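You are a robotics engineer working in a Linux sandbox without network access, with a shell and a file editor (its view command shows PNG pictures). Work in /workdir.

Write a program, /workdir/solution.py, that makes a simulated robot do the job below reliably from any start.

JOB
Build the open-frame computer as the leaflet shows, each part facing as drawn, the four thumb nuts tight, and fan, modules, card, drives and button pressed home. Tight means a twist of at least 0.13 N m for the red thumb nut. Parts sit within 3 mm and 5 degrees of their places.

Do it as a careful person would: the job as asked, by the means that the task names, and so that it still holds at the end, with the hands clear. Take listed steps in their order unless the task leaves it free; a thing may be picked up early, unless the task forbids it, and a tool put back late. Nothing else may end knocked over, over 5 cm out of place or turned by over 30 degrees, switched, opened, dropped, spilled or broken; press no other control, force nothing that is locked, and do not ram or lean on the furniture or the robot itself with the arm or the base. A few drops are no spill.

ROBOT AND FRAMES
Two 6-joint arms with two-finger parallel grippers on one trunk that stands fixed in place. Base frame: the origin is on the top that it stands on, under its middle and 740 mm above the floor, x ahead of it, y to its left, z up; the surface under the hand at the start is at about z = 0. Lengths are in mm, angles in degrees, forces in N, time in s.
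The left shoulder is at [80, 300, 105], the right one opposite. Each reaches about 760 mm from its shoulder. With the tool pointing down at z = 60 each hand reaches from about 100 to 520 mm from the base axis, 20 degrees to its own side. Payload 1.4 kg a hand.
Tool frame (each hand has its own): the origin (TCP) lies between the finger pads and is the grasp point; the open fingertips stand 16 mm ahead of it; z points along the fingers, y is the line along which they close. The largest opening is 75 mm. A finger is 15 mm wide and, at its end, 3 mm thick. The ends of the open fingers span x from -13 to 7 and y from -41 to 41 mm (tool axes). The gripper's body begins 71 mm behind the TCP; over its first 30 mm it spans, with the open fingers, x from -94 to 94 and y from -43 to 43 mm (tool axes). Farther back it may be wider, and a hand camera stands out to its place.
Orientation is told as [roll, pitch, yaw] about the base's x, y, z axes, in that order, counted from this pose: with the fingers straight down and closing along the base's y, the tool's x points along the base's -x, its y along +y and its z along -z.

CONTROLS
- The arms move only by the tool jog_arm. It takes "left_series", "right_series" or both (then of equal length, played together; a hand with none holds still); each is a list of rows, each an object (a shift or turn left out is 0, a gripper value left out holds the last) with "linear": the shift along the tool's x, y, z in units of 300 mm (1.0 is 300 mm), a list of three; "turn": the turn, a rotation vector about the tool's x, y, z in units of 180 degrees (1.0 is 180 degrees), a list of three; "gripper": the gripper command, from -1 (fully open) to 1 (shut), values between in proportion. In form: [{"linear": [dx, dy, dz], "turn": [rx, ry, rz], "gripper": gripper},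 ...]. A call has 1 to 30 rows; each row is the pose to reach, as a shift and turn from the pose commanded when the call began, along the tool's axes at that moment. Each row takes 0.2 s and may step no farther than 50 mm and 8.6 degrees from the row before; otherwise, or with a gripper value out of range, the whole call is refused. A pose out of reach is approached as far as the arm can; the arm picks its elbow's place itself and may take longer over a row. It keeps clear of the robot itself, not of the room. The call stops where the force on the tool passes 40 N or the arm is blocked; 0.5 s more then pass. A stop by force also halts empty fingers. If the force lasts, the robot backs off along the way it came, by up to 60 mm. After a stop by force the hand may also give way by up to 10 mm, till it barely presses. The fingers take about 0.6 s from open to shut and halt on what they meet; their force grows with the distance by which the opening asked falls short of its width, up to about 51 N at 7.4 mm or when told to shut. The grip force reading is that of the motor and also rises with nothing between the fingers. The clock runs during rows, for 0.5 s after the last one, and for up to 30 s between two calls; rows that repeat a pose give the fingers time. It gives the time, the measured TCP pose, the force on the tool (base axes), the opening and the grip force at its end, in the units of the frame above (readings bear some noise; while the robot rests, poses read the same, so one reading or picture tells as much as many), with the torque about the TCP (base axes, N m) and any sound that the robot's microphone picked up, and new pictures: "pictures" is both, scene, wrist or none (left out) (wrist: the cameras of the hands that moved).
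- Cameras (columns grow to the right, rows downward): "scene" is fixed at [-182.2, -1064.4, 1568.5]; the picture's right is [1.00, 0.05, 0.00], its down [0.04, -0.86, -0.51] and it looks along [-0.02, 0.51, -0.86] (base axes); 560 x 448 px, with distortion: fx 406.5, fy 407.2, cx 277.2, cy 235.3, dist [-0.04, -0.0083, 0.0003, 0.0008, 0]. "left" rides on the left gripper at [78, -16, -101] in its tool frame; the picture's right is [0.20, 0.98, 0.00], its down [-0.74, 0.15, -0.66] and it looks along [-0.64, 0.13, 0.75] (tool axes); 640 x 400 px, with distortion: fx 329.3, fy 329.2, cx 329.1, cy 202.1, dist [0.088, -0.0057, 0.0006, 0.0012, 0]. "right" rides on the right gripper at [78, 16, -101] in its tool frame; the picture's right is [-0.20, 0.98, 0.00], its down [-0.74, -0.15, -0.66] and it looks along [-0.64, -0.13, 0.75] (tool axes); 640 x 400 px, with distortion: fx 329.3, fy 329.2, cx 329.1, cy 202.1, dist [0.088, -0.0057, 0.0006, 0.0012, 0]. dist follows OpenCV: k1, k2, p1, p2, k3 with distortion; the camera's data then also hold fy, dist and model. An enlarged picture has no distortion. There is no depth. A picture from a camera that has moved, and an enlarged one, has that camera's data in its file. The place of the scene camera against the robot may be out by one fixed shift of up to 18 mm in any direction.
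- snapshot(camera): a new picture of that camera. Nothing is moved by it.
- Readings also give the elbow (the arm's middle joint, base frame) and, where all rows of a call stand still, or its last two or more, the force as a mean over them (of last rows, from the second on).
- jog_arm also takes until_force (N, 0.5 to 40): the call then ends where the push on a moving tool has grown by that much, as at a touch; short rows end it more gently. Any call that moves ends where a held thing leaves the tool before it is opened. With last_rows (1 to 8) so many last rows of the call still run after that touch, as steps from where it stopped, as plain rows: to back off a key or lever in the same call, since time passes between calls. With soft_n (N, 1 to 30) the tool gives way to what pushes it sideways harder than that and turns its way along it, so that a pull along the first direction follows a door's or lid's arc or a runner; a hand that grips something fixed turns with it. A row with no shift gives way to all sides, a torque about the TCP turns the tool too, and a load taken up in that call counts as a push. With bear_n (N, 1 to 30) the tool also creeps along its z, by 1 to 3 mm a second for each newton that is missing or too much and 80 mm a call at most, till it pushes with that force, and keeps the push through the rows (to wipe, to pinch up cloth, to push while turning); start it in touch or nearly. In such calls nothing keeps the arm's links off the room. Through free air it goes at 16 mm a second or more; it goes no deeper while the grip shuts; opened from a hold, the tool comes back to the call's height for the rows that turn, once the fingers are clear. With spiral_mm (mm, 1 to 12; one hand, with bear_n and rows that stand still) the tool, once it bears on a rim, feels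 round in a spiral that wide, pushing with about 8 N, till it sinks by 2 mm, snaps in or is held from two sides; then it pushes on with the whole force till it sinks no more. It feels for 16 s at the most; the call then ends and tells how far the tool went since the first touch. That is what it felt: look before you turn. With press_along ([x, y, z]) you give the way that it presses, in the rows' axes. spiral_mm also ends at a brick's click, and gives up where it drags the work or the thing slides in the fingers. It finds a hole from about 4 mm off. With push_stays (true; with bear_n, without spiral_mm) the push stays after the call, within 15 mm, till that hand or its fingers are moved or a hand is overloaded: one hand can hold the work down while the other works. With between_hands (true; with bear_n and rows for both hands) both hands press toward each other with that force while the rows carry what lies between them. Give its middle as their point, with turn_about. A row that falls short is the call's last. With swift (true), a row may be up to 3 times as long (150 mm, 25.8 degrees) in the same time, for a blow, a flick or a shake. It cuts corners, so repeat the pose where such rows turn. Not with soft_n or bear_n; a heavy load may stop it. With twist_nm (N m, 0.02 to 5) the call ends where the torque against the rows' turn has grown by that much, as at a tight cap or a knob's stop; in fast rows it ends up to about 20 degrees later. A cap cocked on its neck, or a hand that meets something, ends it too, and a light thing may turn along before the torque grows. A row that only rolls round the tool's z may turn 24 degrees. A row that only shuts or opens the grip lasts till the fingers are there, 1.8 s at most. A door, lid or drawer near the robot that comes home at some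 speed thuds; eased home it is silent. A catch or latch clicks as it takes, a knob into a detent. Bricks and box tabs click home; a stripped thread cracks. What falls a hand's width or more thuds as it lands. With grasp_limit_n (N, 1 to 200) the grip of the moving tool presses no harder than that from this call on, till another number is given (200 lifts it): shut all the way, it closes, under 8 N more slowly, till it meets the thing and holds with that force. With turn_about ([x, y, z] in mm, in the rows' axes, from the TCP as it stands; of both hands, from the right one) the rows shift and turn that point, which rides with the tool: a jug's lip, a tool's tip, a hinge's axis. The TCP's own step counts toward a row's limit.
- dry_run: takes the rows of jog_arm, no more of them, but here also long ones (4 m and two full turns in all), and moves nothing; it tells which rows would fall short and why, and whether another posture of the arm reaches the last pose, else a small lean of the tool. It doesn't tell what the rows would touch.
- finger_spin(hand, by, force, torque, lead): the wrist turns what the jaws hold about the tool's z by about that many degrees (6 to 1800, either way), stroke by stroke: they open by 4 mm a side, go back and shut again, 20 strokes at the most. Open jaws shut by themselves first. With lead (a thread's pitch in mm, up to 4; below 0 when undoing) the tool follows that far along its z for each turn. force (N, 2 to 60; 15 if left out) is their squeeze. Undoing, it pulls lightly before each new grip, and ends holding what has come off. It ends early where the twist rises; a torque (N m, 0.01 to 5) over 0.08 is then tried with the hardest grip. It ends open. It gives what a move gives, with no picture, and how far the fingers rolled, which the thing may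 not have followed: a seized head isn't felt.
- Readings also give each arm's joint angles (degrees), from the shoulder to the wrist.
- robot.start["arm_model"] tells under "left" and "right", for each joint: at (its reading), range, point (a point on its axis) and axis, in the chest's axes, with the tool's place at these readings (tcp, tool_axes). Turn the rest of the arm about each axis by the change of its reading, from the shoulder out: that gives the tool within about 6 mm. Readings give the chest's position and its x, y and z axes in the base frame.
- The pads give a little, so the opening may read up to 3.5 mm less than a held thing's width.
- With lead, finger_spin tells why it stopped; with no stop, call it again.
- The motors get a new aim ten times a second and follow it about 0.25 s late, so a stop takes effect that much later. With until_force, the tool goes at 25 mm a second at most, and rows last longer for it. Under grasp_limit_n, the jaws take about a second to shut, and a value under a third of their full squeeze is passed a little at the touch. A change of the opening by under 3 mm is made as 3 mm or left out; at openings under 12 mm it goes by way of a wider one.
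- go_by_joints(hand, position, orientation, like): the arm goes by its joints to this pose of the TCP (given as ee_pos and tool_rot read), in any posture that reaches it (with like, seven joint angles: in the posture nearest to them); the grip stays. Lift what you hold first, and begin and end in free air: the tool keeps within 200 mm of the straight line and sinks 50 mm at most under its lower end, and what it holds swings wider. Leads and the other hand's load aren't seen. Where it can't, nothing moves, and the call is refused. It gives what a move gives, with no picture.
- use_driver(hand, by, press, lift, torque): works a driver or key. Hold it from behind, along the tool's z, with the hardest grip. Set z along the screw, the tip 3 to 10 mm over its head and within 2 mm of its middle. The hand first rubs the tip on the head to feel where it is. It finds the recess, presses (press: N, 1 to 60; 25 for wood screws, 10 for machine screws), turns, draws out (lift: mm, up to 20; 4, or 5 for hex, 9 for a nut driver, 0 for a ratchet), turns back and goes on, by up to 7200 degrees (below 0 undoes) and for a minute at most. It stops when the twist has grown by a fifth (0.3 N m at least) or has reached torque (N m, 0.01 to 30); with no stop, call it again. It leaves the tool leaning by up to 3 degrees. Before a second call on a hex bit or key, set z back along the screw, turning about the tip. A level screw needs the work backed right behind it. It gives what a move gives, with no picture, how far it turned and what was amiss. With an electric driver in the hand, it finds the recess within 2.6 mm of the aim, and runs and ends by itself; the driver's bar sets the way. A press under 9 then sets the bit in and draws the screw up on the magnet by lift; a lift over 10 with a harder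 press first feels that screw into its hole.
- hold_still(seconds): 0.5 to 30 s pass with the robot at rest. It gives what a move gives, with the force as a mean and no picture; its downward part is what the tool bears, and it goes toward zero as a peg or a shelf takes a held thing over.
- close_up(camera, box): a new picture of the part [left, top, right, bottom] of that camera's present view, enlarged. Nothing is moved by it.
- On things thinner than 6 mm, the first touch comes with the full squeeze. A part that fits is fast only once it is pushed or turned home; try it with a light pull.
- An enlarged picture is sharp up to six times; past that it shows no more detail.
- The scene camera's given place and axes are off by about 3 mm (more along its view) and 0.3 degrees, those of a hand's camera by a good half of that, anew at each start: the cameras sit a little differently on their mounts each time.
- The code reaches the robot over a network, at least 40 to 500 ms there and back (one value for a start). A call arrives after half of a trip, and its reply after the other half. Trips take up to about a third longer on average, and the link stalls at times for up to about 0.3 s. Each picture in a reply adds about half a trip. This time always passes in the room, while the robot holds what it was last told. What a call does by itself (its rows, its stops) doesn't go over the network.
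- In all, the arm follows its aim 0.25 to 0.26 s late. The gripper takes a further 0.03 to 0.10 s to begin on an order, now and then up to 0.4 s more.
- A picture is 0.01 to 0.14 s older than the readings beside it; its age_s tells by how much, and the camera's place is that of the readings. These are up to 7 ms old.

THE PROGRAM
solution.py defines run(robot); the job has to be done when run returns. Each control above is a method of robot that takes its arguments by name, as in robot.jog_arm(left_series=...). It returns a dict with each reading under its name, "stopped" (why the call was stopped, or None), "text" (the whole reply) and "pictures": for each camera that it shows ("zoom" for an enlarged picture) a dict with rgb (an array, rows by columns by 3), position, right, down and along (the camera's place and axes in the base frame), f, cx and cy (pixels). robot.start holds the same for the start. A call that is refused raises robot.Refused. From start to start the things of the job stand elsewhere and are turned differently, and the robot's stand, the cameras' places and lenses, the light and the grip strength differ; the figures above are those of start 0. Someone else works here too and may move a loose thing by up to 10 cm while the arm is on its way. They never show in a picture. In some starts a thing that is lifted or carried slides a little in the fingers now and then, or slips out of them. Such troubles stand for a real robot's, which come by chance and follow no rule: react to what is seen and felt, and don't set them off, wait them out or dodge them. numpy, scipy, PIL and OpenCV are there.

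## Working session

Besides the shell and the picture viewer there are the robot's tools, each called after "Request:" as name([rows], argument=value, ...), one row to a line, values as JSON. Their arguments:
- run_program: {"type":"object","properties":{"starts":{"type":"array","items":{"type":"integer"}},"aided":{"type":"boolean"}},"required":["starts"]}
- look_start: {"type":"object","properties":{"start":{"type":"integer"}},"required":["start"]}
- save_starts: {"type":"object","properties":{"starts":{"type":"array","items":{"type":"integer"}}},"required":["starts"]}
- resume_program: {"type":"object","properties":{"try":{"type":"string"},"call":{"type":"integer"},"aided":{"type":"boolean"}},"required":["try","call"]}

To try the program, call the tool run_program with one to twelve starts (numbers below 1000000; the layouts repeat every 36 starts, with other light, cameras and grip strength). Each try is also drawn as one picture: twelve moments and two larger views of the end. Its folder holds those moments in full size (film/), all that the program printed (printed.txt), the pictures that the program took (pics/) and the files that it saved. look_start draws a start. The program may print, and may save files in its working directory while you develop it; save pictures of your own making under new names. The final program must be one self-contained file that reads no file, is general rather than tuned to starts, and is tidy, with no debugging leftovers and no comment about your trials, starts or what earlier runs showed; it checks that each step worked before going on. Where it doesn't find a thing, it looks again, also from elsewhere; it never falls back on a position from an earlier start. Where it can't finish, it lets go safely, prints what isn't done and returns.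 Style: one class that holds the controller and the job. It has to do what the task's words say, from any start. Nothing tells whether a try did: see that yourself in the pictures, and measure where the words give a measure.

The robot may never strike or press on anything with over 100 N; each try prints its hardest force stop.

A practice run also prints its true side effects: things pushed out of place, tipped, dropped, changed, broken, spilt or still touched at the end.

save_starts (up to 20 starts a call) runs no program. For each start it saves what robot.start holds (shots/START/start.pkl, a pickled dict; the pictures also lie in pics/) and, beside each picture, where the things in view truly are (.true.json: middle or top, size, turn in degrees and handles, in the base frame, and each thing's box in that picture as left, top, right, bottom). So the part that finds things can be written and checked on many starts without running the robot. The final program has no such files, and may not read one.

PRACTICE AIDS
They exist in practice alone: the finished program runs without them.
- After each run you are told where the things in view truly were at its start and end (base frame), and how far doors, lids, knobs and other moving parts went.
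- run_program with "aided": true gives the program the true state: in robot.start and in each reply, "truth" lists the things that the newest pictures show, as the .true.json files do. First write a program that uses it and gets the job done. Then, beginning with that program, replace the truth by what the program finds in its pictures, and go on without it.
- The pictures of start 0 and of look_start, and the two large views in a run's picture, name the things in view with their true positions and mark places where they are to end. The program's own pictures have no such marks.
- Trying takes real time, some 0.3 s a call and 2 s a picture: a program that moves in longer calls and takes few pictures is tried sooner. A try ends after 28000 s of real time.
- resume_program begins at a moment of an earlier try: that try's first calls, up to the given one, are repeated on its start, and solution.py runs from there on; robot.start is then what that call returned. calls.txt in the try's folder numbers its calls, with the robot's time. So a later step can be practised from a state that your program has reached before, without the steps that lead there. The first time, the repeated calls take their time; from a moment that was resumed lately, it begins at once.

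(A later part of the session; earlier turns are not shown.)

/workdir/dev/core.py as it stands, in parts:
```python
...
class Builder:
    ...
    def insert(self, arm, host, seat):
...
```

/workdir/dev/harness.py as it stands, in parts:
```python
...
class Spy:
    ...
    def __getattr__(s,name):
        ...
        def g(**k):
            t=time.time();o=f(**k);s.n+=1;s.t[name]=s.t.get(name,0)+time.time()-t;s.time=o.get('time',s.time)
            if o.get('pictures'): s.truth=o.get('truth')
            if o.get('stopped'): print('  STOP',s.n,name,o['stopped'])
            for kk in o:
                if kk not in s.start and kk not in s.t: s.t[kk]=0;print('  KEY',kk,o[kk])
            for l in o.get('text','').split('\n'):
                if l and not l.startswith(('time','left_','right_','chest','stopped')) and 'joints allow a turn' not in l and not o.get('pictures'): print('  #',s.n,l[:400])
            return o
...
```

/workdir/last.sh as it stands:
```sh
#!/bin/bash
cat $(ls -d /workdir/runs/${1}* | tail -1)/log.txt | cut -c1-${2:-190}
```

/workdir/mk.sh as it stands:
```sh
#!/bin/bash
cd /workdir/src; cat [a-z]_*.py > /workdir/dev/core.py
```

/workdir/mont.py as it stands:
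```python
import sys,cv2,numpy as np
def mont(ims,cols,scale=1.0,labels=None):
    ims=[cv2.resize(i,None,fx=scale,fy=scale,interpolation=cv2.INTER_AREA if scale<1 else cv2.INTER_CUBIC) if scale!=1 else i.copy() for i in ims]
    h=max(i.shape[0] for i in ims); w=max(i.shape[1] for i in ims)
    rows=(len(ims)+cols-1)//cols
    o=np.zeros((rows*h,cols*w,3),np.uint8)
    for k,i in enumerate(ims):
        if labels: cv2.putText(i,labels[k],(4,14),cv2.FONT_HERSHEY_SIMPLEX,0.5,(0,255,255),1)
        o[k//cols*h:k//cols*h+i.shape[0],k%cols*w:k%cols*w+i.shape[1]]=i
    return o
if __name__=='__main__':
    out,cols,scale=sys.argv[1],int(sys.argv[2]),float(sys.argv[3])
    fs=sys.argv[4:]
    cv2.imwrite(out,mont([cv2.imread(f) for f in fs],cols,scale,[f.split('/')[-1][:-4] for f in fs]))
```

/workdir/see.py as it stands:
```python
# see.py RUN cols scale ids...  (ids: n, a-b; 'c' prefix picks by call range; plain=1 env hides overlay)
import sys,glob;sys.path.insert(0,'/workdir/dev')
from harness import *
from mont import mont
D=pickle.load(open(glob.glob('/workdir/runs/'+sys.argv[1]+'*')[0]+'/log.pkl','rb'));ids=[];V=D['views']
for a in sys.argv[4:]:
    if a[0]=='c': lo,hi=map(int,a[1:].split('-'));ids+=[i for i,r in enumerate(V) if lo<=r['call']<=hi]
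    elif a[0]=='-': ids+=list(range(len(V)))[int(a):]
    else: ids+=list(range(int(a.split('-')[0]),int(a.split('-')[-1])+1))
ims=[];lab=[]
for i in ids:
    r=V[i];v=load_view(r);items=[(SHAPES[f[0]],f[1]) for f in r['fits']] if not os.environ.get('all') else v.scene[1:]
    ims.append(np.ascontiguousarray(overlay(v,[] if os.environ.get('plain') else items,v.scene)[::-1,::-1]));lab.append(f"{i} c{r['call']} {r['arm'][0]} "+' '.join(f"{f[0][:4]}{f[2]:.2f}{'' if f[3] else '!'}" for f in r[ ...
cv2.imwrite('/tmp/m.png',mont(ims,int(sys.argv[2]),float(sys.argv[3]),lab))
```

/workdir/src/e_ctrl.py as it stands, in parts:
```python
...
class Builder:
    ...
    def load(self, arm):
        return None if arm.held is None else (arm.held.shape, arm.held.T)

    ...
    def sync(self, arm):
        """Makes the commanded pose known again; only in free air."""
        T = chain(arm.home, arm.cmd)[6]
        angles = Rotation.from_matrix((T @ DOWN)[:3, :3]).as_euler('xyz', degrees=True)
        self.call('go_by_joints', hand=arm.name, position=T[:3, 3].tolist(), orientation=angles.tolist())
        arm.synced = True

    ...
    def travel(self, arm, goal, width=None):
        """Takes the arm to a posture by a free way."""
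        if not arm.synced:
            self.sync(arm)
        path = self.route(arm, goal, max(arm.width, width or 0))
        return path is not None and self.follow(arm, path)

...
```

View /workdir/runs/031_start21/film.png

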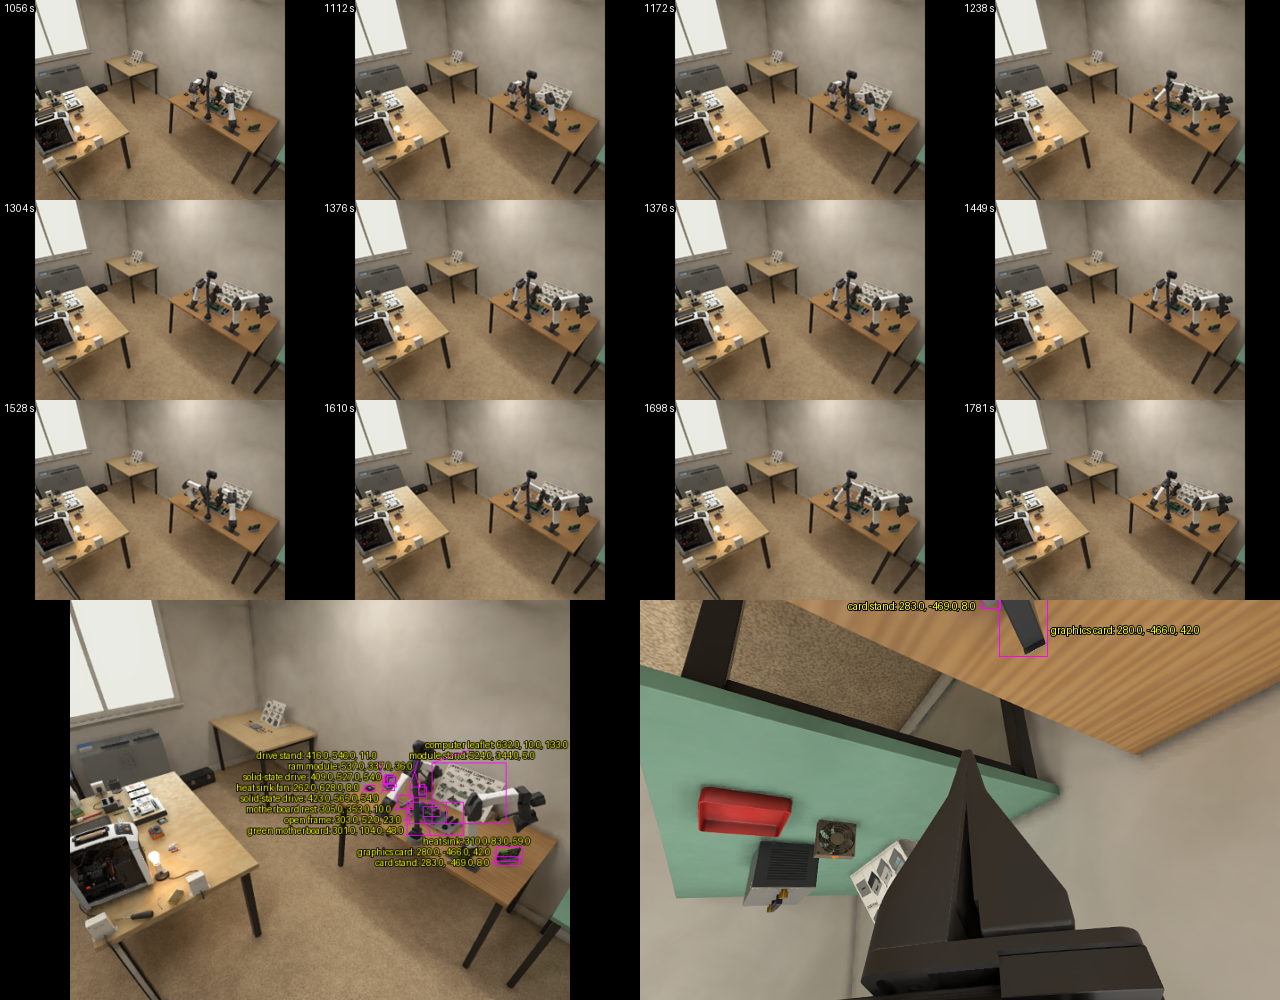

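```bash
cd /workdir; cat > /tmp/b.py <<'E'
import sys;sys.path.insert(0,'/workdir/dev')
from harness import *
D=pickle.load(open('/workdir/runs/030_start21/log.pkl','rb'))
for c in D['calls']:
    a=c['arms'][0]
    if a['moved'] or c['control']!='jog_arm': print(c['n'],c['control'],c['opts'],a['read'],a['cmd']-a['read'],a['F'],a['w'],a['synced'],c['stopped'] or '')
E
python /tmp/b.py | cut -c1-200 | awk 'NR%1==0' | tail -130 | cut -c1-170 | awk '{print}' | sed -n '1,130p' | tail -45; ./last.sh 030 300 | grep -n "#\|STOP" | head -20
```

```text
931 jog_arm {'grasp_limit_n': 38} [-40.11  26.84  -7.29  71.72   0.05 -69.2 ] [ 0.05 -0.78  0.16 -0.09  0.63 -0.65] [2.0, -1.9, 0.8] 16.9 True 
932 jog_arm {'swift': True} [-52.65  18.99   3.77  68.35  -0.46 109.16] [ 0.4  -1.39  1.55 -0.57 -0.67  2.09] [0.9, -3.0, 2.9] 16.9 True 
933 jog_arm {'grasp_limit_n': 200} [-52.55  18.91   4.57  68.26  -0.63 110.67] [ 0.31 -1.31  0.75 -0.48 -0.5   0.58] [2.0, -3.7, 1.2] 28.9 True 
934 jog_arm {'swift': True} [-40.28  27.11  -7.92  72.07  -0.47 -68.66] [ 0.62 -1.87  1.42 -1.02  0.17 -1.19] [3.9, -3.5, 1.3] 28.9 True 
935 jog_arm {'swift': True} [-40.13  27.01  -7.46  71.69  -0.17 -69.22] [ 0.47 -1.77  0.96 -0.64  0.85 -0.64] [3.9, -3.9, 0.1] 28.9 True 
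936 jog_arm {'grasp_limit_n': 38} [-40.07  26.97  -7.42  71.84  -0.01 -69.26] [ 0.41 -1.73  0.92 -0.79  0.69 -0.59] [2.3, -4.0, 0.2] 16.7 True 
937 jog_arm {'swift': True} [-52.58  18.69   4.3   67.78  -0.37 109.43] [ 0.33 -1.08  1.09 -0.08 -0.77  1.82] [1.5, -2.6, 1.4] 16.6 True 
938 jog_arm {'grasp_limit_n': 200} [-52.71  18.75   4.25  67.88  -0.11 109.79] [ 0.47 -1.14  1.13 -0.19 -1.03  1.46] [0.0, 0.4, -0.7] 28.6 True 
939 jog_arm {'swift': True} [-40.    26.88  -7.19  71.49  -0.28 -68.39] [ 0.34 -1.63  0.76 -0.52 -0.02 -1.46] [3.3, -3.5, 0.1] 28.6 True 
941 jog_arm {'swift': True} [-40.49  27.05  -7.31  71.56  -0.05 -69.48] [-0.32  0.83 -1.1   0.88  0.78 -0.55] [-1.6, 1.7, -1.0] 28.6 True 
942 jog_arm {'grasp_limit_n': 38} [-40.52  26.98  -7.22  71.78   0.15 -69.41] [-0.29  0.9  -1.18  0.66  0.58 -0.62] [-2.5, 2.8, 0.7] 15.8 True 
943 jog_arm {'swift': True} [-52.52  18.91   4.04  68.    -0.62 109.39] [ 0.33 -1.35  1.46 -0.51 -0.83  1.8 ] [1.9, -3.1, 2.3] 15.8 True 
944 jog_arm {'grasp_limit_n': 200} [-52.46  18.88   4.09  68.11  -0.88 110.36] [ 0.27 -1.32  1.42 -0.61 -0.56  0.84] [1.4, -2.8, 0.0] 28.8 True 
945 jog_arm {'swift': True} [-40.04  27.12  -7.54  71.66  -0.69 -68.23] [ 0.38 -1.85  1.14 -0.72  0.38 -1.64] [4.5, -3.5, 1.6] 28.8 True 
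946 jog_arm {'swift': True} [-40.25  27.04  -7.45  71.58   0.02 -68.94] [-0.09 -1.77  1.06 -0.65  0.67 -0.92] [4.3, -3.3, 1.6] 28.8 True 
947 jog_arm {'grasp_limit_n': 38} [-40.16  26.92  -7.21  71.55   0.06 -69.06] [-0.18 -1.65  0.81 -0.61  0.63 -0.81] [1.4, -2.9, -1.1] 16.6 True 
948 jog_arm {'swift': True} [-52.54  18.73   4.37  67.73  -0.56 109.27] [ 0.29 -1.09  1.12 -0.16 -0.59  1.98] [2.4, -2.1, 2.8] 15.8 True 
949 jog_arm {'grasp_limit_n': 200} [-52.65  18.71   4.44  67.75  -0.42 109.76] [ 0.4  -1.07  1.06 -0.18 -0.72  1.49] [0.7, 0.0, 0.5] 28.9 True 
950 jog_arm {'swift': True} [-40.14  26.98  -7.54  71.92  -0.43 -68.33] [ 0.48 -1.7   1.22 -1.06  0.12 -1.54] [3.8, -4.5, 1.6] 28.9 True 
951 jog_arm {'swift': True} [-40.03  26.92  -7.28  71.7   -0.13 -69.12] [ 0.37 -1.65  0.96 -0.84  0.82 -0.75] [4.0, -3.5, 0.6] 28.9 True 
952 jog_arm {'grasp_limit_n': 38} [-40.    26.91  -7.27  71.65  -0.04 -69.2 ] [ 0.34 -1.64  0.95 -0.8   0.73 -0.67] [3.4, -3.6, 0.3] 16.6 True 
953 jog_arm {'swift': True} [-52.56  18.52   4.62  67.44  -0.43 109.44] [ 0.31 -0.87  0.94  0.04 -0.71  1.81] [2.3, -2.1, 3.3] 16.0 True 
954 jog_arm {'grasp_limit_n': 200} [-52.64  18.54   4.63  67.47  -0.3  109.77] [ 0.39 -0.89  0.93  0.01 -0.84  1.48] [-0.4, 0.2, -0.1] 29.0 True 
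955 jog_arm {'swift': True} [-39.93  27.2   -7.61  71.77  -0.43 -68.22] [ 0.27 -1.91  1.37 -1.    0.12 -1.65] [3.4, -4.1, 1.0] 29.0 True 
957 jog_arm {'swift': True} [-40.3   26.82  -6.89  71.49  -0.1  -69.19] [-0.49 -1.41  0.38  0.28  0.85 -0.78] [2.0, -0.6, -0.3] 29.0 True 
958 jog_arm {'grasp_limit_n': 38} [-40.34  26.8   -6.88  71.47  -0.01 -69.44] [-0.44 -1.39  0.37  0.3   0.77 -0.53] [2.8, -2.1, 0.5] 16.7 True 
959 jog_arm {'swift': True} [-52.49  18.52   4.77  67.39  -0.71 109.62] [ 0.27 -0.97  0.96 -0.09 -0.74  1.59] [1.6, -3.0, 2.1] 16.7 True 
960 jog_arm {'grasp_limit_n': 200} [-52.59  18.54   4.79  67.42  -0.58 110.02] [ 0.37 -0.99  0.94 -0.11 -0.87  1.19] [0.7, 0.0, -0.1] 28.6 True 
961 jog_arm {'swift': True} [-40.26  27.22  -7.4   71.48  -0.56 -68.35] [ 0.6  -1.91  1.17 -0.73  0.25 -1.53] [3.5, -3.2, 0.6] 28.6 True 
962 jog_arm {'swift': True} [-40.08  26.85  -6.9   71.23  -0.3  -69.07] [ 0.41 -1.55  0.67 -0.48  0.99 -0.8 ] [4.4, -3.5, 1.4] 28.6 True 
963 jog_arm {'grasp_limit_n': 38} [-40.12  26.81  -6.79  71.19  -0.07 -69.11] [ 0.45 -1.5   0.57 -0.45  0.77 -0.76] [2.3, -4.6, 0.0] 16.9 True 
964 jog_arm {'swift': True} [-52.49  19.     4.24  67.78  -0.48 109.72] [ 0.24 -1.33  1.43 -0.42 -0.67  1.53] [1.8, -3.5, 2.4] 16.9 True 
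965 jog_arm {'grasp_limit_n': 200} [-52.44  18.93   4.73  67.85  -0.61 110.68] [ 0.2  -1.25  0.93 -0.49 -0.55  0.57] [2.0, -3.9, 0.0] 28.9 True 
966 jog_arm {'swift': True} [-40.29  27.19  -7.53  71.63  -0.56 -68.47] [ 0.62 -1.88  1.37 -0.96  0.26 -1.4 ] [3.7, -3.8, 1.1] 28.9 True 
967 jog_arm {'swift': True} [-40.14  27.13  -7.22  71.27  -0.3  -69.33] [ 0.47 -1.82  1.06 -0.6   1.   -0.55] [3.6, -2.9, 1.1] 28.9 True 
968 jog_arm {'grasp_limit_n': 38} [-40.15  26.95  -6.86  71.31  -0.01 -69.45] [ 0.49 -1.64  0.71 -0.64  0.71 -0.43] [1.8, -3.3, -0.3] 16.4 True 
969 jog_arm {'swift': True} [-52.56  18.89   4.46  67.4   -0.7  108.15] [ 0.32 -1.2   1.27 -0.12 -0.46  3.1 ] [1.7, -4.3, 1.5] 16.0 True 
970 jog_arm {'grasp_limit_n': 200} [-52.68  18.98   4.39  67.55  -0.54 108.43] [ 0.44 -1.29  1.34 -0.27 -0.62  2.82] [-0.2, 0.0, -0.1] 29.0 True 
971 jog_arm {'swift': True} [-40.28  27.25  -7.56  71.61  -0.56 -68.46] [ 0.61 -1.93  1.48 -1.02  0.26 -1.41] [2.9, -3.4, 1.4] 29.0 True 
973 jog_arm {'swift': True} [-40.29  27.04  -7.06  71.29  -0.27 -69.58] [ 0.57 -1.68  0.88 -0.58  0.99 -0.27] [4.0, -3.2, 0.3] 29.0 True 
974 jog_arm {'grasp_limit_n': 38} [-40.28  27.12  -7.23  71.72  -0.04 -69.57] [ 0.55 -1.76  1.05 -1.01  0.75 -0.29] [2.3, -3.4, -0.2] 16.3 True 
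975 jog_arm {'swift': True} [-40.83  28.04  -8.41  71.97  -0.11 -64.12] [-0.31  1.69 -0.67 -0.42  0.71  1.64] [-4.3, 2.8, 0.1] 16.0 True 
976 jog_arm {'swift': True} [-41.07  29.14 -10.02  72.85  -0.   -59.55] [-0.43  1.5  -0.43 -0.33  1.15  2.71] [-4.4, 4.4, 1.2] 16.0 True 
977 jog_arm {'grasp_limit_n': 200} [-40.89  29.03  -9.92  72.74  -0.19 -59.47] [-0.61  1.62 -0.53 -0.23  1.33  2.63] [0.2, 0.0, 0.8] 29.0 True 
979 jog_arm {} [-40.31  27.15 -12.66  76.48  -0.72 -61.3 ] [-0.29  1.3  -2.69  1.81  0.26  1.7 ] [-0.5, 0.8, -1.0] 29.0 True 
111:  # 977 left hand out of reach, approached as far as the arm can: row 1 (row 1: the arm can't take that pose from this posture; short by 0.0 mm and 3.0 degrees)
```

```bash
cd /workdir; python - <<'E'
import re
p='src/e_ctrl.py';s=open(p).read()
s=s.replace("""        if not arm.synced:
            self.sync(arm)
        path = self.route""","""        self.sync(arm)
        path = self.route""")
open(p,'w').write(s)
p='dev/harness.py';s=open(p).read()
s=s.replace("""                if kk not in s.start and kk not in s.t: s.t[kk]=0;print('  KEY',kk,o[kk])
""","""                if kk not in s.start and not o.get('pictures') and 'mean force' not in kk and 'joints allow' not in kk: print('  KEY',s.n,kk,o[kk])
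""")
open(p,'w').write(s)
E
./mk.sh
```

```text
(no output)
```

Request:
resume_program(try="030_start21", call=979, aided=true)

```text
start 21: the program ran to its end; ended at 2530 s after 612 calls; force stops 0; side effects: none; picture: runs/032_start21/film.png
truly, at the start (base frame, mm): open frame middle [304.0, 52.0, 23.0], turned -88.0 degrees; green motherboard middle [305.0, 353.0, 36.0], turned -89.0 degrees; white spacer middle [496.0, -165.0, 8.0], turned 57.0 degrees; white spacer middle [415.0, -162.0, 8.0], turned 138.0 degrees; red thumb nut middle [393.0, -204.0, 10.0], turned -73.0 degrees; red thumb nut middle [389.0, -319.0, 10.0], turned -37.0 degrees; heat sink fan middle [272.0, 607.0, 8.0], turned 88.0 degrees; ram module middle [529.0, 335.0, 21.0], turned -121.0 degrees; ram module middle [562.0, 315.0, 21.0], turned -121.0 degrees; graphics card middle [280.0, -466.0, 42.0], turned -117.0 degrees; solid-state drive middle [409.0, 527.0, 54.0], turned -111.0 degrees; solid-state drive middle [423.0, 565.0, 54.0], turned -111.0 degrees; start button middle [483.0, -120.0, 12.0], turned 91.0 degrees; module stand middle [546.0, 325.0, 5.0], turned -121.0 degrees; card stand middle [283.0, -469.0, 8.0], turned -117.0 degrees; drive stand middle [416.0, 546.0, 11.0], turned -111.0 degrees
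truly, at the end (base frame, mm): open frame middle [303.0, 52.0, 23.0], turned -88.0 degrees; green motherboard middle [301.0, 104.0, 48.0], turned -88.0 degrees; white spacer middle [382.0, 13.0, 24.0], turned -11.0 degrees; heat sink middle [310.0, 83.0, 59.0], turned -89.0 degrees; red thumb nut middle [308.0, 138.0, 58.0], turned -151.0 degrees; red thumb nut middle [382.0, 13.0, 44.0], turned -166.0 degrees; red thumb nut middle [312.0, 28.0, 58.0], turned 42.0 degrees; heat sink fan middle [310.0, 83.0, 79.0], turned 1.0 degrees; ram module middle [529.0, 335.0, 21.0], turned -121.0 degrees; ram module middle [260.0, 84.0, 55.0], turned -88.0 degrees; graphics card middle [310.0, 173.0, 72.0], turned -88.0 degrees; solid-state drive middle [342.0, -33.0, 51.0], turned -86.0 degrees; solid-state drive middle [369.0, -112.0, 31.0], turned 90.0 degrees; chip stand middle [283.0, -230.0, 7.0], turned -76.0 degrees; card stand middle [279.0, -465.0, 8.0], turned -116.0 degrees; computer leaflet middle [632.0, 10.0, 133.0], turned -90.0 degrees
```

```bash
cd /workdir; ./last.sh 032 230
```

```text
[979 1706s 0r] PLAN fan [(0.92, 5, 'left')] 0.1 [ -1.56   0.    19.36   0.   -10.     0.  ]
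[993 1728s 9r] picked [ 0.56 -0.06 -1.09  0.36  0.39 -0.1 ] 55.0
[1004 1752s 26r]   hover fan [-1.4  -1.66  5.2   0.04  0.35 -0.25] F [1.3, -0.9, 0.9] w 55.0 v7
[1018 1765s 37r]   settled fan [-0.06 -0.2   4.94  0.3   0.02  0.64] F [1.7, -1.3, 0.0] w 55.0 v13
[1019 1768s 39r]   dipped fan [-0.4   0.57 -3.73  1.47  1.01  0.69] F [-2.0, 1.6, 2.2] w 55.0 v13
[1021 1768s 43r]   seen fan [-0.38  0.65 -3.68  1.5   1.11  0.63] F [-2.0, 1.6, 2.2] w 55.0 v15
[1022 1771s 44r]   down fan [-0.06  0.55  0.96  0.3  -0.14 -0.14] F [2.6, -3.4, 1.7] w 55.0 v15
  KEY 1023 heard snap
  # 1023 heard: snap
[1023 1773s 46r]   pressed fan [ 0.2   1.43 -0.16 -0.47 -0.5  -0.15] F [2.7, -1.3, 18.8] w 55.0 v15
[1026 1774s 51r]   seen fan [ 0.15  0.86 -0.39 -0.66 -0.19 -0.21] F [3.3, -2.3, 2.4] w 55.0 v17
[1030 1779s 56r]   released fan [-0.1   0.7  -0.33 -0.55  0.39 -0.24] F [0.6, 0.3, -0.6] w 72.0 v19
[1030 1779s 56r] truth [array([-0.54, -0.15, 29.04, 89.63])] est [-0.7  -0.1  29.27 89.76  0.38 -0.55] host z 41.95575077184858
[1030 1779s 56r] CHECKPOINT fan
[1030 1779s 56r] PLAN module [(5.56, 84, 'left'), (5.32, 84, 'left')] 0.0 [54.  0. 35.  0. -0.  0.]
[1048 1811s 67r] picked [-1.44  0.17  0.68  0.13 -2.09 -0.4 ] 5.9
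[1058 1832s 85r]   hover module [ 0.58  0.86  6.87  0.28 -0.08 -0.07] F [0.0, -0.7, -0.4] w 5.9 v27
[1071 1844s 101r]   settled module [ 1.07  0.5   4.3   1.35 -2.25 -0.15] F [-0.1, -1.1, -0.4] w 5.9 v33
[1072 1848s 103r]   dipped module [-1.02  1.36 -0.49  0.79 -1.02 -0.19] F [-2.5, 3.3, 4.3] w 5.9 v33
[1074 1848s 107r]   seen module [ 0.78  0.37 -0.54  0.37 -1.12 -0.25] F [-2.5, 3.3, 4.3] w 5.9 v35
[1075 1851s 109r]   hover module [ 0.18 -0.14  3.37 -0.26 -0.06 -0.04] F [0.3, 0.6, -0.7] w 5.9 v35
[1096 1874s 135r]   settled module [ 0.67  0.44  3.76 -1.73  0.06 -0.12] F [0.0, 0.2, -0.3] w 5.9 v43
[1097 1876s 137r]   dipped module [ 0.21  0.35  1.4  -2.04  0.46 -0.01] F [-2.2, 2.3, 5.7] w 5.9 v43
[1099 1876s 140r]   seen module [ 0.85 -0.39  1.36 -2.14  0.47 -0.13] F [-2.2, 2.3, 5.7] w 5.9 v45
[1100 1879s 142r]   hover module [-0.68 -0.65  3.94 -0.3   0.12  0.25] F [0.2, -0.2, -1.1] w 5.9 v45
[1113 1890s 157r]   settled module [ 0.91  0.14  3.83 -0.41 -0.16 -0.28] F [0.5, -0.1, -0.8] w 5.9 v53
[1114 1893s 159r]   dipped module [ 0.08  0.4   0.9  -0.67  0.25 -0.12] F [-2.0, 2.9, 6.0] w 5.9 v53
[1116 1893s 162r]   seen module [ 0.58 -0.04  1.15 -0.7   0.35 -0.22] F [-2.0, 2.9, 6.0] w 5.9 v55
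[1117 1896s 164r]   hover module [ 0.21 -0.52  3.1  -0.51  0.16  0.08] F [0.0, -1.4, -0.6] w 5.9 v55
[1135 1914s 188r]   settled module [ 1.19  0.4   4.99  0.02 -0.19  0.22] F [0.5, -1.1, -1.2] w 5.9 v63
[1136 1916s 189r]   dipped module [ 0.13  0.12  1.63 -0.53  0.64  0.23] F [-3.0, 3.6, 5.6] w 5.9 v63
[1138 1916s 192r]   seen module [ 0.92 -0.26  1.44 -0.51  0.6   0.11] F [-3.0, 3.6, 5.6] w 5.9 v65
[1139 1919s 194r]   down module [ 0.44  0.08  5.67  0.48 -0.89 -0.01] F [2.2, -4.3, 5.3] w 5.9 v65
[1140 1921s 195r]   pressed module [ 0.   -0.11  4.84  0.53 -1.38 -0.2 ] F [-1.3, 3.9, 26.3] w 5.9 v65
[1143 1923s 199r]   seen module [-0.36  0.76  4.12  1.58 -1.67 -0.14] F [0.2, -1.1, 2.4] w 5.9 v67
[1147 1927s 204r]   released module [ 2.47  0.05  3.31  0.21 -3.54 -0.07] F [0.7, -1.6, -0.2] w 20.9 v69
[1147 1927s 204r] truth [array([ 18.84, -41.77,   4.17,  -0.05])] est [ 18.47 -41.95   4.31  -0.08  -3.54   0.21] host z 33.85075130034212
[1147 1927s 204r] CHECKPOINT module
[1147 1927s 204r] PLAN module [(inf, 0, 'left')] 0.0 [-61.79   0.    33.5    0.   -60.     0.  ]
[1147 1927s 204r] FAIL module no plan
[1147 1927s 204r] PLAN card [(4.59, 40, 'right')] 0.0 [ -0.    -6.89  66.29  90.   -50.     0.  ]
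[1164 1958s 214r] picked [-0.02 -0.29  0.68  0.17 -0.11 -0.28] 17.6
[1174 1982s 239r]   hover card [ 4.25 -4.26  0.69 -1.19 -0.95  0.11] F [-0.8, -3.4, -2.2] w 17.6 v77
[1202 2019s 280r]   settled card [-0.53 -4.3  -2.42  0.41  0.98  0.59] F [0.2, 2.7, 0.3] w 17.6 v85
[1203 2021s 282r]   dipped card [-0.54 -4.17 -2.9   0.43  0.82  0.6 ] F [-1.9, -6.9, 1.0] w 17.6 v85
[1205 2021s 286r]   seen card [-0.18 -3.06 -3.32  0.53  0.93  0.6 ] F [-1.9, -6.9, 1.0] w 17.6 v87
[1206 2024s 288r]   hover card [ 0.44 -2.63 -2.56 -0.8  -0.74  0.13] F [-0.2, -1.0, -2.0] w 17.6 v87
[1234 2061s 328r]   settled card [ 0.32 -2.01 -3.84 -0.37 -0.26  0.07] F [0.1, -1.0, -1.4] w 17.6 v95
[1235 2063s 330r]   dipped card [ 0.38 -1.75 -3.41 -0.38 -0.21  0.05] F [-1.0, -1.4, 4.2] w 17.6 v95
[1237 2063s 333r]   seen card [-0.05 -2.38 -3.92 -0.43 -0.19  0.12] F [-1.0, -1.4, 4.2] w 17.6 v97
[1238 2066s 334r]   down card [ 0.03 -3.49  4.45 -0.25  0.59  0.07] F [-1.1, 6.1, 3.1] w 17.6 v97
  KEY 1239 heard snap
  # 1239 heard: snap
[1239 2068s 336r]   pressed card [ 0.26 -5.18 -2.98  0.11  0.16  0.66] F [-1.1, -1.7, 21.3] w 17.6 v97
[1242 2070s 342r]   seen card [-0.1  -3.07 -1.87 -0.07  1.09  0.18] F [0.1, 5.6, -1.4] w 17.6 v99
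[1246 2075s 347r]   released card [-0.98 -2.33 -0.72 -0.2   1.56  0.33] F [-0.4, -0.8, -1.1] w 34.6 v101
[1246 2075s 347r] truth [array([-68.35,  11.46,   0.07,  -0.06])] est [-70.08  11.77   0.28   0.33   1.56  -0.19] host z 33.84607586645273
[1246 2075s 347r] CHECKPOINT card
[1246 2075s 348r] PLAN button [(0.81, 239, 'right')] 1.4 [  0.     1.56  30.86 -90.   -10.     0.  ]
[1260 2102s 356r] picked [-0.42  0.01 -0.62 -0.01  0.12  0.04] 25.4
[1270 2124s 369r]   hover button [ 1.53  0.46  5.23  0.18 -0.16  0.07] F [-0.7, 0.2, -0.8] w 25.4 v109
[1288 2141s 381r]   settled button [-1.06 -1.25  5.29 -0.41  0.14  5.18] F [0.6, 1.3, -0.3] w 25.4 v117
[1289 2143s 382r]   dipped button [ 0.29  1.   -6.51  1.16 -1.37  5.01] F [0.5, -0.3, 0.2] w 25.4 v117
[1291 2143s 383r]   seen button [ 0.14  0.25 -6.62  1.11 -1.48  5.07] F [0.5, -0.3, 0.2] w 25.4 v119
[1292 2146s 385r]   down button [ 1.05 -0.01  1.19 -0.23  0.11  0.48] F [1.9, 1.9, 2.9] w 25.4 v119
[1293 2146s 386r]   down button [ 1.05 -0.28  0.84 -0.37  0.11  0.16] F [-0.9, 0.1, 5.4] w 25.4 v119
  KEY 1294 heard snap
  # 1294 heard: snap
[1294 2149s 387r]   pressed button [ 3.58  0.65 -5.09  0.24 -0.52  0.12] F [-0.6, 0.5, 28.4] w 25.4 v119
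[1297 2150s 390r]   seen button [-0.01  0.05 -0.22 -0.25 -0.04 -0.13] F [-2.7, -0.4, 7.0] w 25.4 v121
[1301 2154s 393r]   released button [ 0.02  0.35 -0.29  1.06 -0.21 -0.13] F [0.6, 0.3, -0.1] w 43.4 v123
[1301 2154s 393r] truth [] est [114.05 -55.02   2.71 -90.13  -0.21   1.06] host z 15.45165637247398
[1301 2154s 393r] CHECKPOINT button
[1301 2154s 393r] PLAN drive [(3.09, 2, 'left'), (3.14, 2, 'left')] 0.0 [ -0.    -5.79  96.89  90.   -40.     0.  ]
[1319 2184s 403r] picked [ 5.44 -0.89 -5.87 -1.01  0.97  0.1 ] 6.1
[1329 2208s 419r]   hover drive [ 0.17 -3.07  6.05 -0.56  0.04 -0.51] F [0.5, -1.1, 0.9] w 6.1 v131
[1340 2217s 431r]   settled drive [ 1.09  0.62  7.76 -0.78  0.7  -0.26] F [0.2, 1.6, -1.2] w 6.1 v137
[1341 2220s 433r]   dipped drive [ 1.17  0.56  6.25 -0.76  0.87 -0.23] F [-1.7, 5.2, 3.9] w 6.1 v137
[1343 2220s 436r]   seen drive [ 1.15  0.67  6.53 -0.91  0.88 -0.33] F [-1.7, 5.2, 3.9] w 6.1 v139
[1344 2223s 437r]   hover drive [ 0.77 -0.39  6.19 -0.64 -0.03  0.11] F [2.1, -3.1, 3.2] w 6.1 v139
[1369 2251s 465r]   settled drive [-0.79 -1.13  6.36  1.14 -3.02 -0.01] F [0.5, -0.8, -0.2] w 6.1 v147
[1370 2254s 466r]   dipped drive [-1.33 -1.43  1.75  0.86 -2.45 -0.02] F [-2.0, 4.2, 2.5] w 6.1 v147
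[1372 2254s 468r]   seen drive [-9.04  0.62  0.43  1.1   2.72 -1.95] F [-2.0, 4.2, 2.5] w 6.1 v149
[1373 2257s 470r]   hover drive [-1.84 -1.87  3.29 -0.46  0.45  0.04] F [0.7, -2.1, -0.5] w 6.1 v149
[1395 2280s 494r]   settled drive [ 1.34 -0.3   5.41  0.26  0.61 -0.04] F [1.0, -0.4, -0.2] w 6.1 v157
[1396 2282s 496r]   dipped drive [ 0.56 -0.48 -0.96 -0.04  1.35 -0.02] F [-2.2, 4.8, 2.0] w 6.1 v157
[1398 2282s 498r]   seen drive [-0.24  0.31 -0.52 -0.32  1.5   0.72] F [-2.2, 4.8, 2.0] w 6.1 v159
[1399 2285s 500r]   hover drive [-0.73 -1.26  5.2  -0.17  0.15  0.06] F [-0.8, 0.3, -1.4] w 6.1 v159
[1422 2310s 525r]   settled drive [ 1.18 -0.63  5.31  0.29  0.1   0.14] F [-0.4, -0.1, -0.6] w 6.1 v167
[1423 2313s 526r]   dipped drive [ 1.65 -1.53  5.4   0.28  0.1   0.05] F [-3.2, 4.9, 4.0] w 6.1 v167
[1425 2313s 529r]   seen drive [ 3.52 -0.24  6.55  0.01 -1.55  0.91] F [-3.2, 4.9, 4.0] w 6.1 v169
[1426 2315s 531r]   down drive [ 4.85  0.9  29.74  1.03 -0.83 -0.51] F [0.2, -2.3, 9.7] w 6.1 v169
[1427 2317s 533r]   pressed drive [-0.99  2.74 24.31  1.79  0.51 -0.3 ] F [-0.2, -0.9, 29.0] w 6.1 v169
[1430 2319s 537r]   seen drive [ 4.34  0.16 30.18 -0.15 -0.28 -1.53] F [-0.7, 3.3, 4.7] w 6.1 v171
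[1434 2324s 542r]   released drive [ 2.79 -0.42 30.22 -0.08 -3.79  2.52] F [0.1, 1.8, -1.8] w 21.1 v173
[1434 2324s 542r] truth [array([135.17,  40.59,  24.33,  -0.81])] est [136.49  39.88  30.22   2.53  -3.78  -0.16] host z 15.470919687804662
[1434 2324s 542r] CHECKPOINT drive
[1434 2324s 542r] PLAN drive [(4.47, 42, 'left')] 0.2 [ -0.   -28.5   97.29  90.   -30.     0.  ]
[1449 2352s 558r] picked [ 5.05 -1.14 -5.8  -0.77  1.59 -0.3 ] 6.1
[1459 2374s 575r]   hover drive [-0.06 -2.61 13.18 -0.24 -0.58 -0.21] F [0.2, -0.9, 1.8] w 6.1 v181
[1483 2401s 606r]   settled drive [ 2.54  0.38 13.14 -0.69 -1.1  -0.21] F [1.8, -2.3, 0.2] w 6.1 v189
[1484 2404s 608r]   dipped drive [ 2.91  1.59 12.83 -0.58 -0.91 -0.2 ] F [-4.3, 4.1, 6.0] w 6.1 v189
[1486 2404s 611r]   seen drive [ 3.57  1.83 12.67 -0.69 -0.95 -0.22] F [-4.3, 4.1, 6.0] w 6.1 v191
[1487 2407s 613r]   hover drive [ 5.15  1.67 12.85  0.73 -1.45 -0.04] F [0.6, -0.1, 1.2] w 6.1 v191
[1515 2439s 646r]   settled drive [ 2.74  1.11 13.09  0.05 -1.1  -0.29] F [0.3, 0.8, 0.0] w 6.1 v199
[1516 2441s 649r]   dipped drive [ 3.42  1.56 12.31 -0.1  -0.72 -0.29] F [-4.1, 3.8, 6.4] w 6.1 v199
[1518 2441s 652r]   seen drive [ 3.02  2.02 12.81 -0.17 -0.72 -0.24] F [-4.1, 3.8, 6.4] w 6.1 v201
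[1519 2444s 654r]   hover drive [ 3.9   2.46 12.88  0.74 -1.14 -0.16] F [0.0, 0.2, 0.2] w 6.1 v201
[1547 2476s 687r]   settled drive [ 2.63  1.39 12.81  0.61 -0.91 -0.14] F [0.2, 0.1, -1.1] w 6.1 v209
[1548 2479s 689r]   dipped drive [ 3.23  2.03 12.51  0.48 -0.65 -0.07] F [-3.6, 5.4, 6.1] w 6.1 v209
[1550 2479s 692r]   seen drive [ 3.14  2.56 12.68  0.42 -0.65 -0.06] F [-3.6, 5.4, 6.1] w 6.1 v211
[1551 2482s 693r]   hover drive [ 4.12  2.38 12.56  0.61 -0.85 -0.1 ] F [0.8, -1.8, 2.0] w 6.1 v211
[1579 2515s 728r]   settled drive [ 3.07  4.23 17.18  0.53 -0.94  0.18] F [0.4, -0.6, 0.2] w 6.1 v219
[1580 2518s 731r]   dipped drive [ 4.22  4.31 17.02  0.57 -0.8   0.14] F [-4.4, 3.5, 7.6] w 6.1 v219
[1582 2518s 733r]   seen drive [ 3.9   4.72 17.28  0.53 -0.83  0.04] F [-4.4, 3.5, 7.6] w 6.1 v221
[1583 2520s 734r]   down drive [ 5.17  3.88 41.27  1.08 -1.78 -0.05] F [3.4, -4.9, 4.1] w 6.1 v221
[1584 2523s 736r]   pressed drive [-1.01  0.42 37.74  0.98 -0.81  0.42] F [1.1, 0.9, 22.7] w 6.1 v221
[1587 2524s 739r]   seen drive [ 5.68  1.01 41.32  0.9  -2.41  0.39] F [1.1, -0.8, 1.3] w 6.1 v223
[1591 2529s 745r]   released drive [ 5.68  1.01 41.32  0.9  -2.41  0.39] F [0.7, -0.1, 0.6] w 21.1 v225
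[1591 2529s 745r] truth [array([ 85.96,  36.05, -14.62,   2.19])] est [99.28 41.31 41.32  0.37 -2.41  0.89] host z 15.467936477879057
[1591 2529s 745r] CHECKPOINT drive
[1591 2529s 746r] times {'jog_arm': 407, 'go_by_joints': 9, 'snapshot': 13, 'close_up': 137, 'route': 5, 'fit': 156}
```

```bash
cd /workdir; python see.py 032 3 .85 24 25 26 27 62 63 66 67 69
```

```text
(no output)
```

View /tmp/m.png

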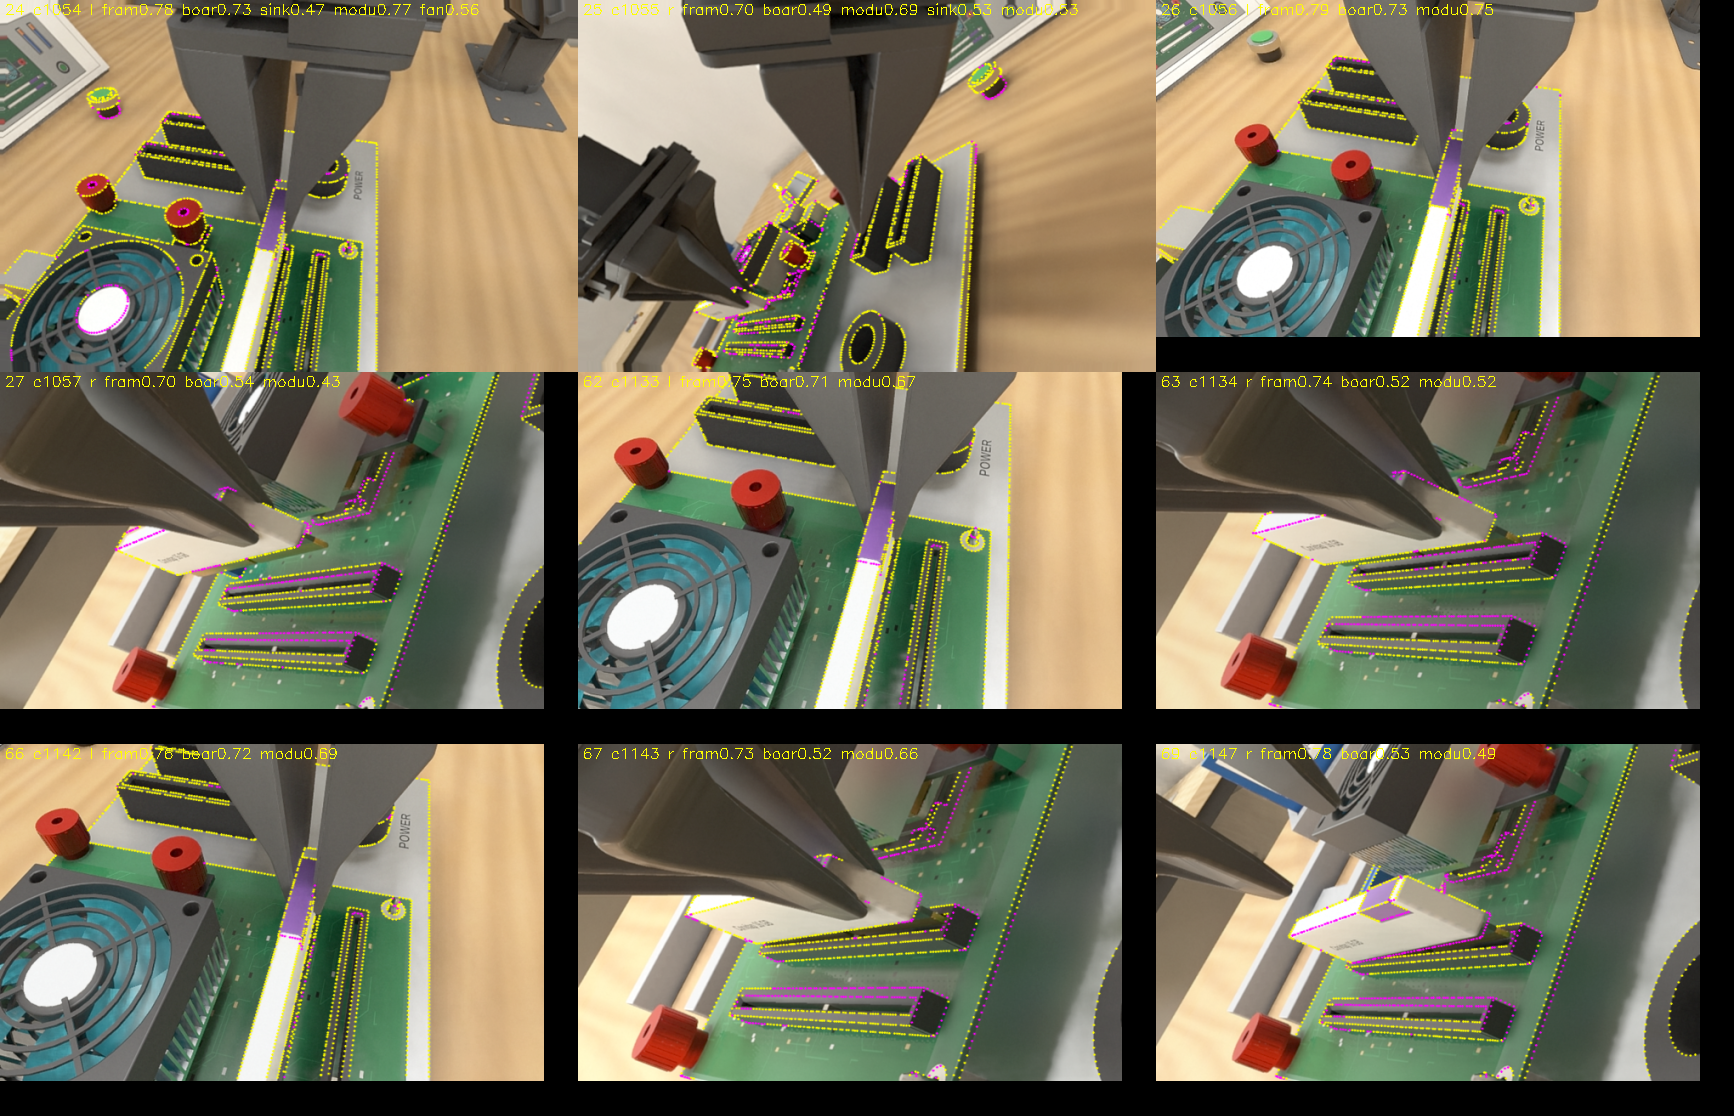

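```bash
cd /workdir; plain=1 python see.py 032 2 1.4 27 69 21 22
```

```text
(no output)
```

View /tmp/m.png

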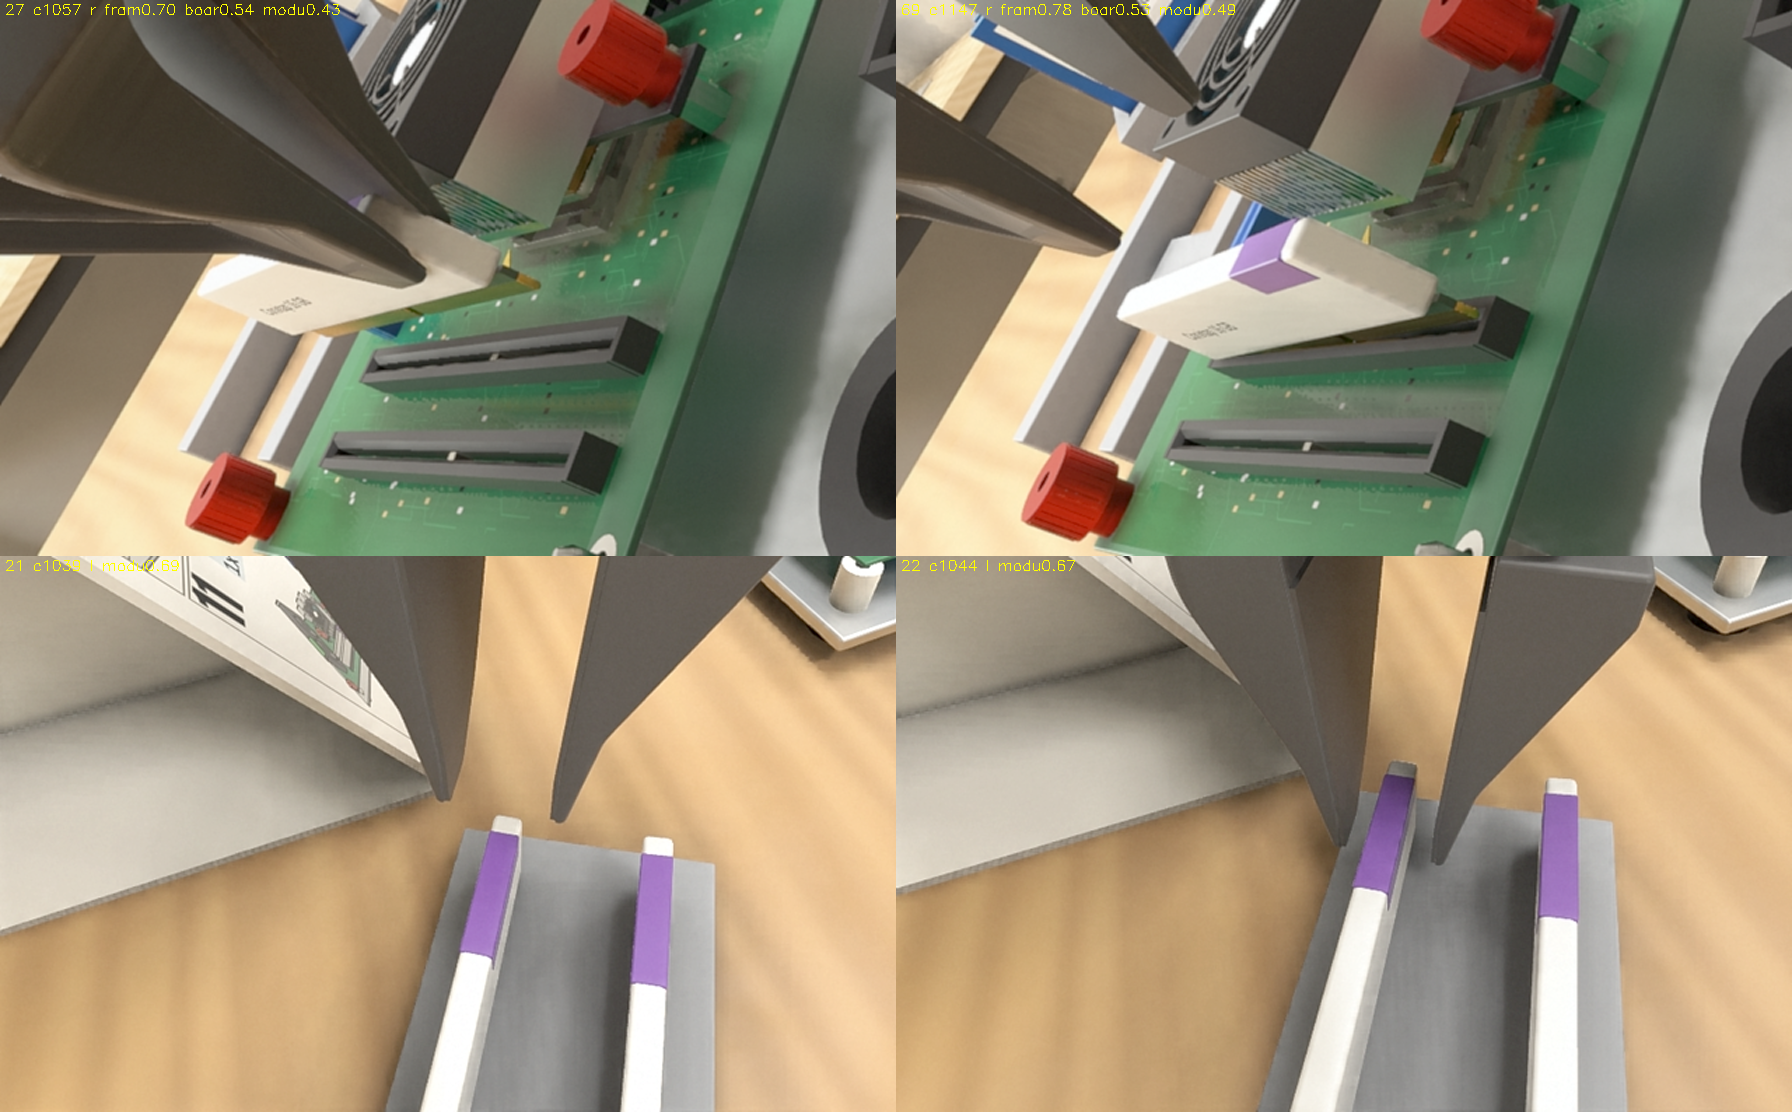

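```bash
cd /workdir; python see.py 032 3 .85 124 125 126 127 128 129 130 131 138 139 170 171
```

```text
(no output)
```

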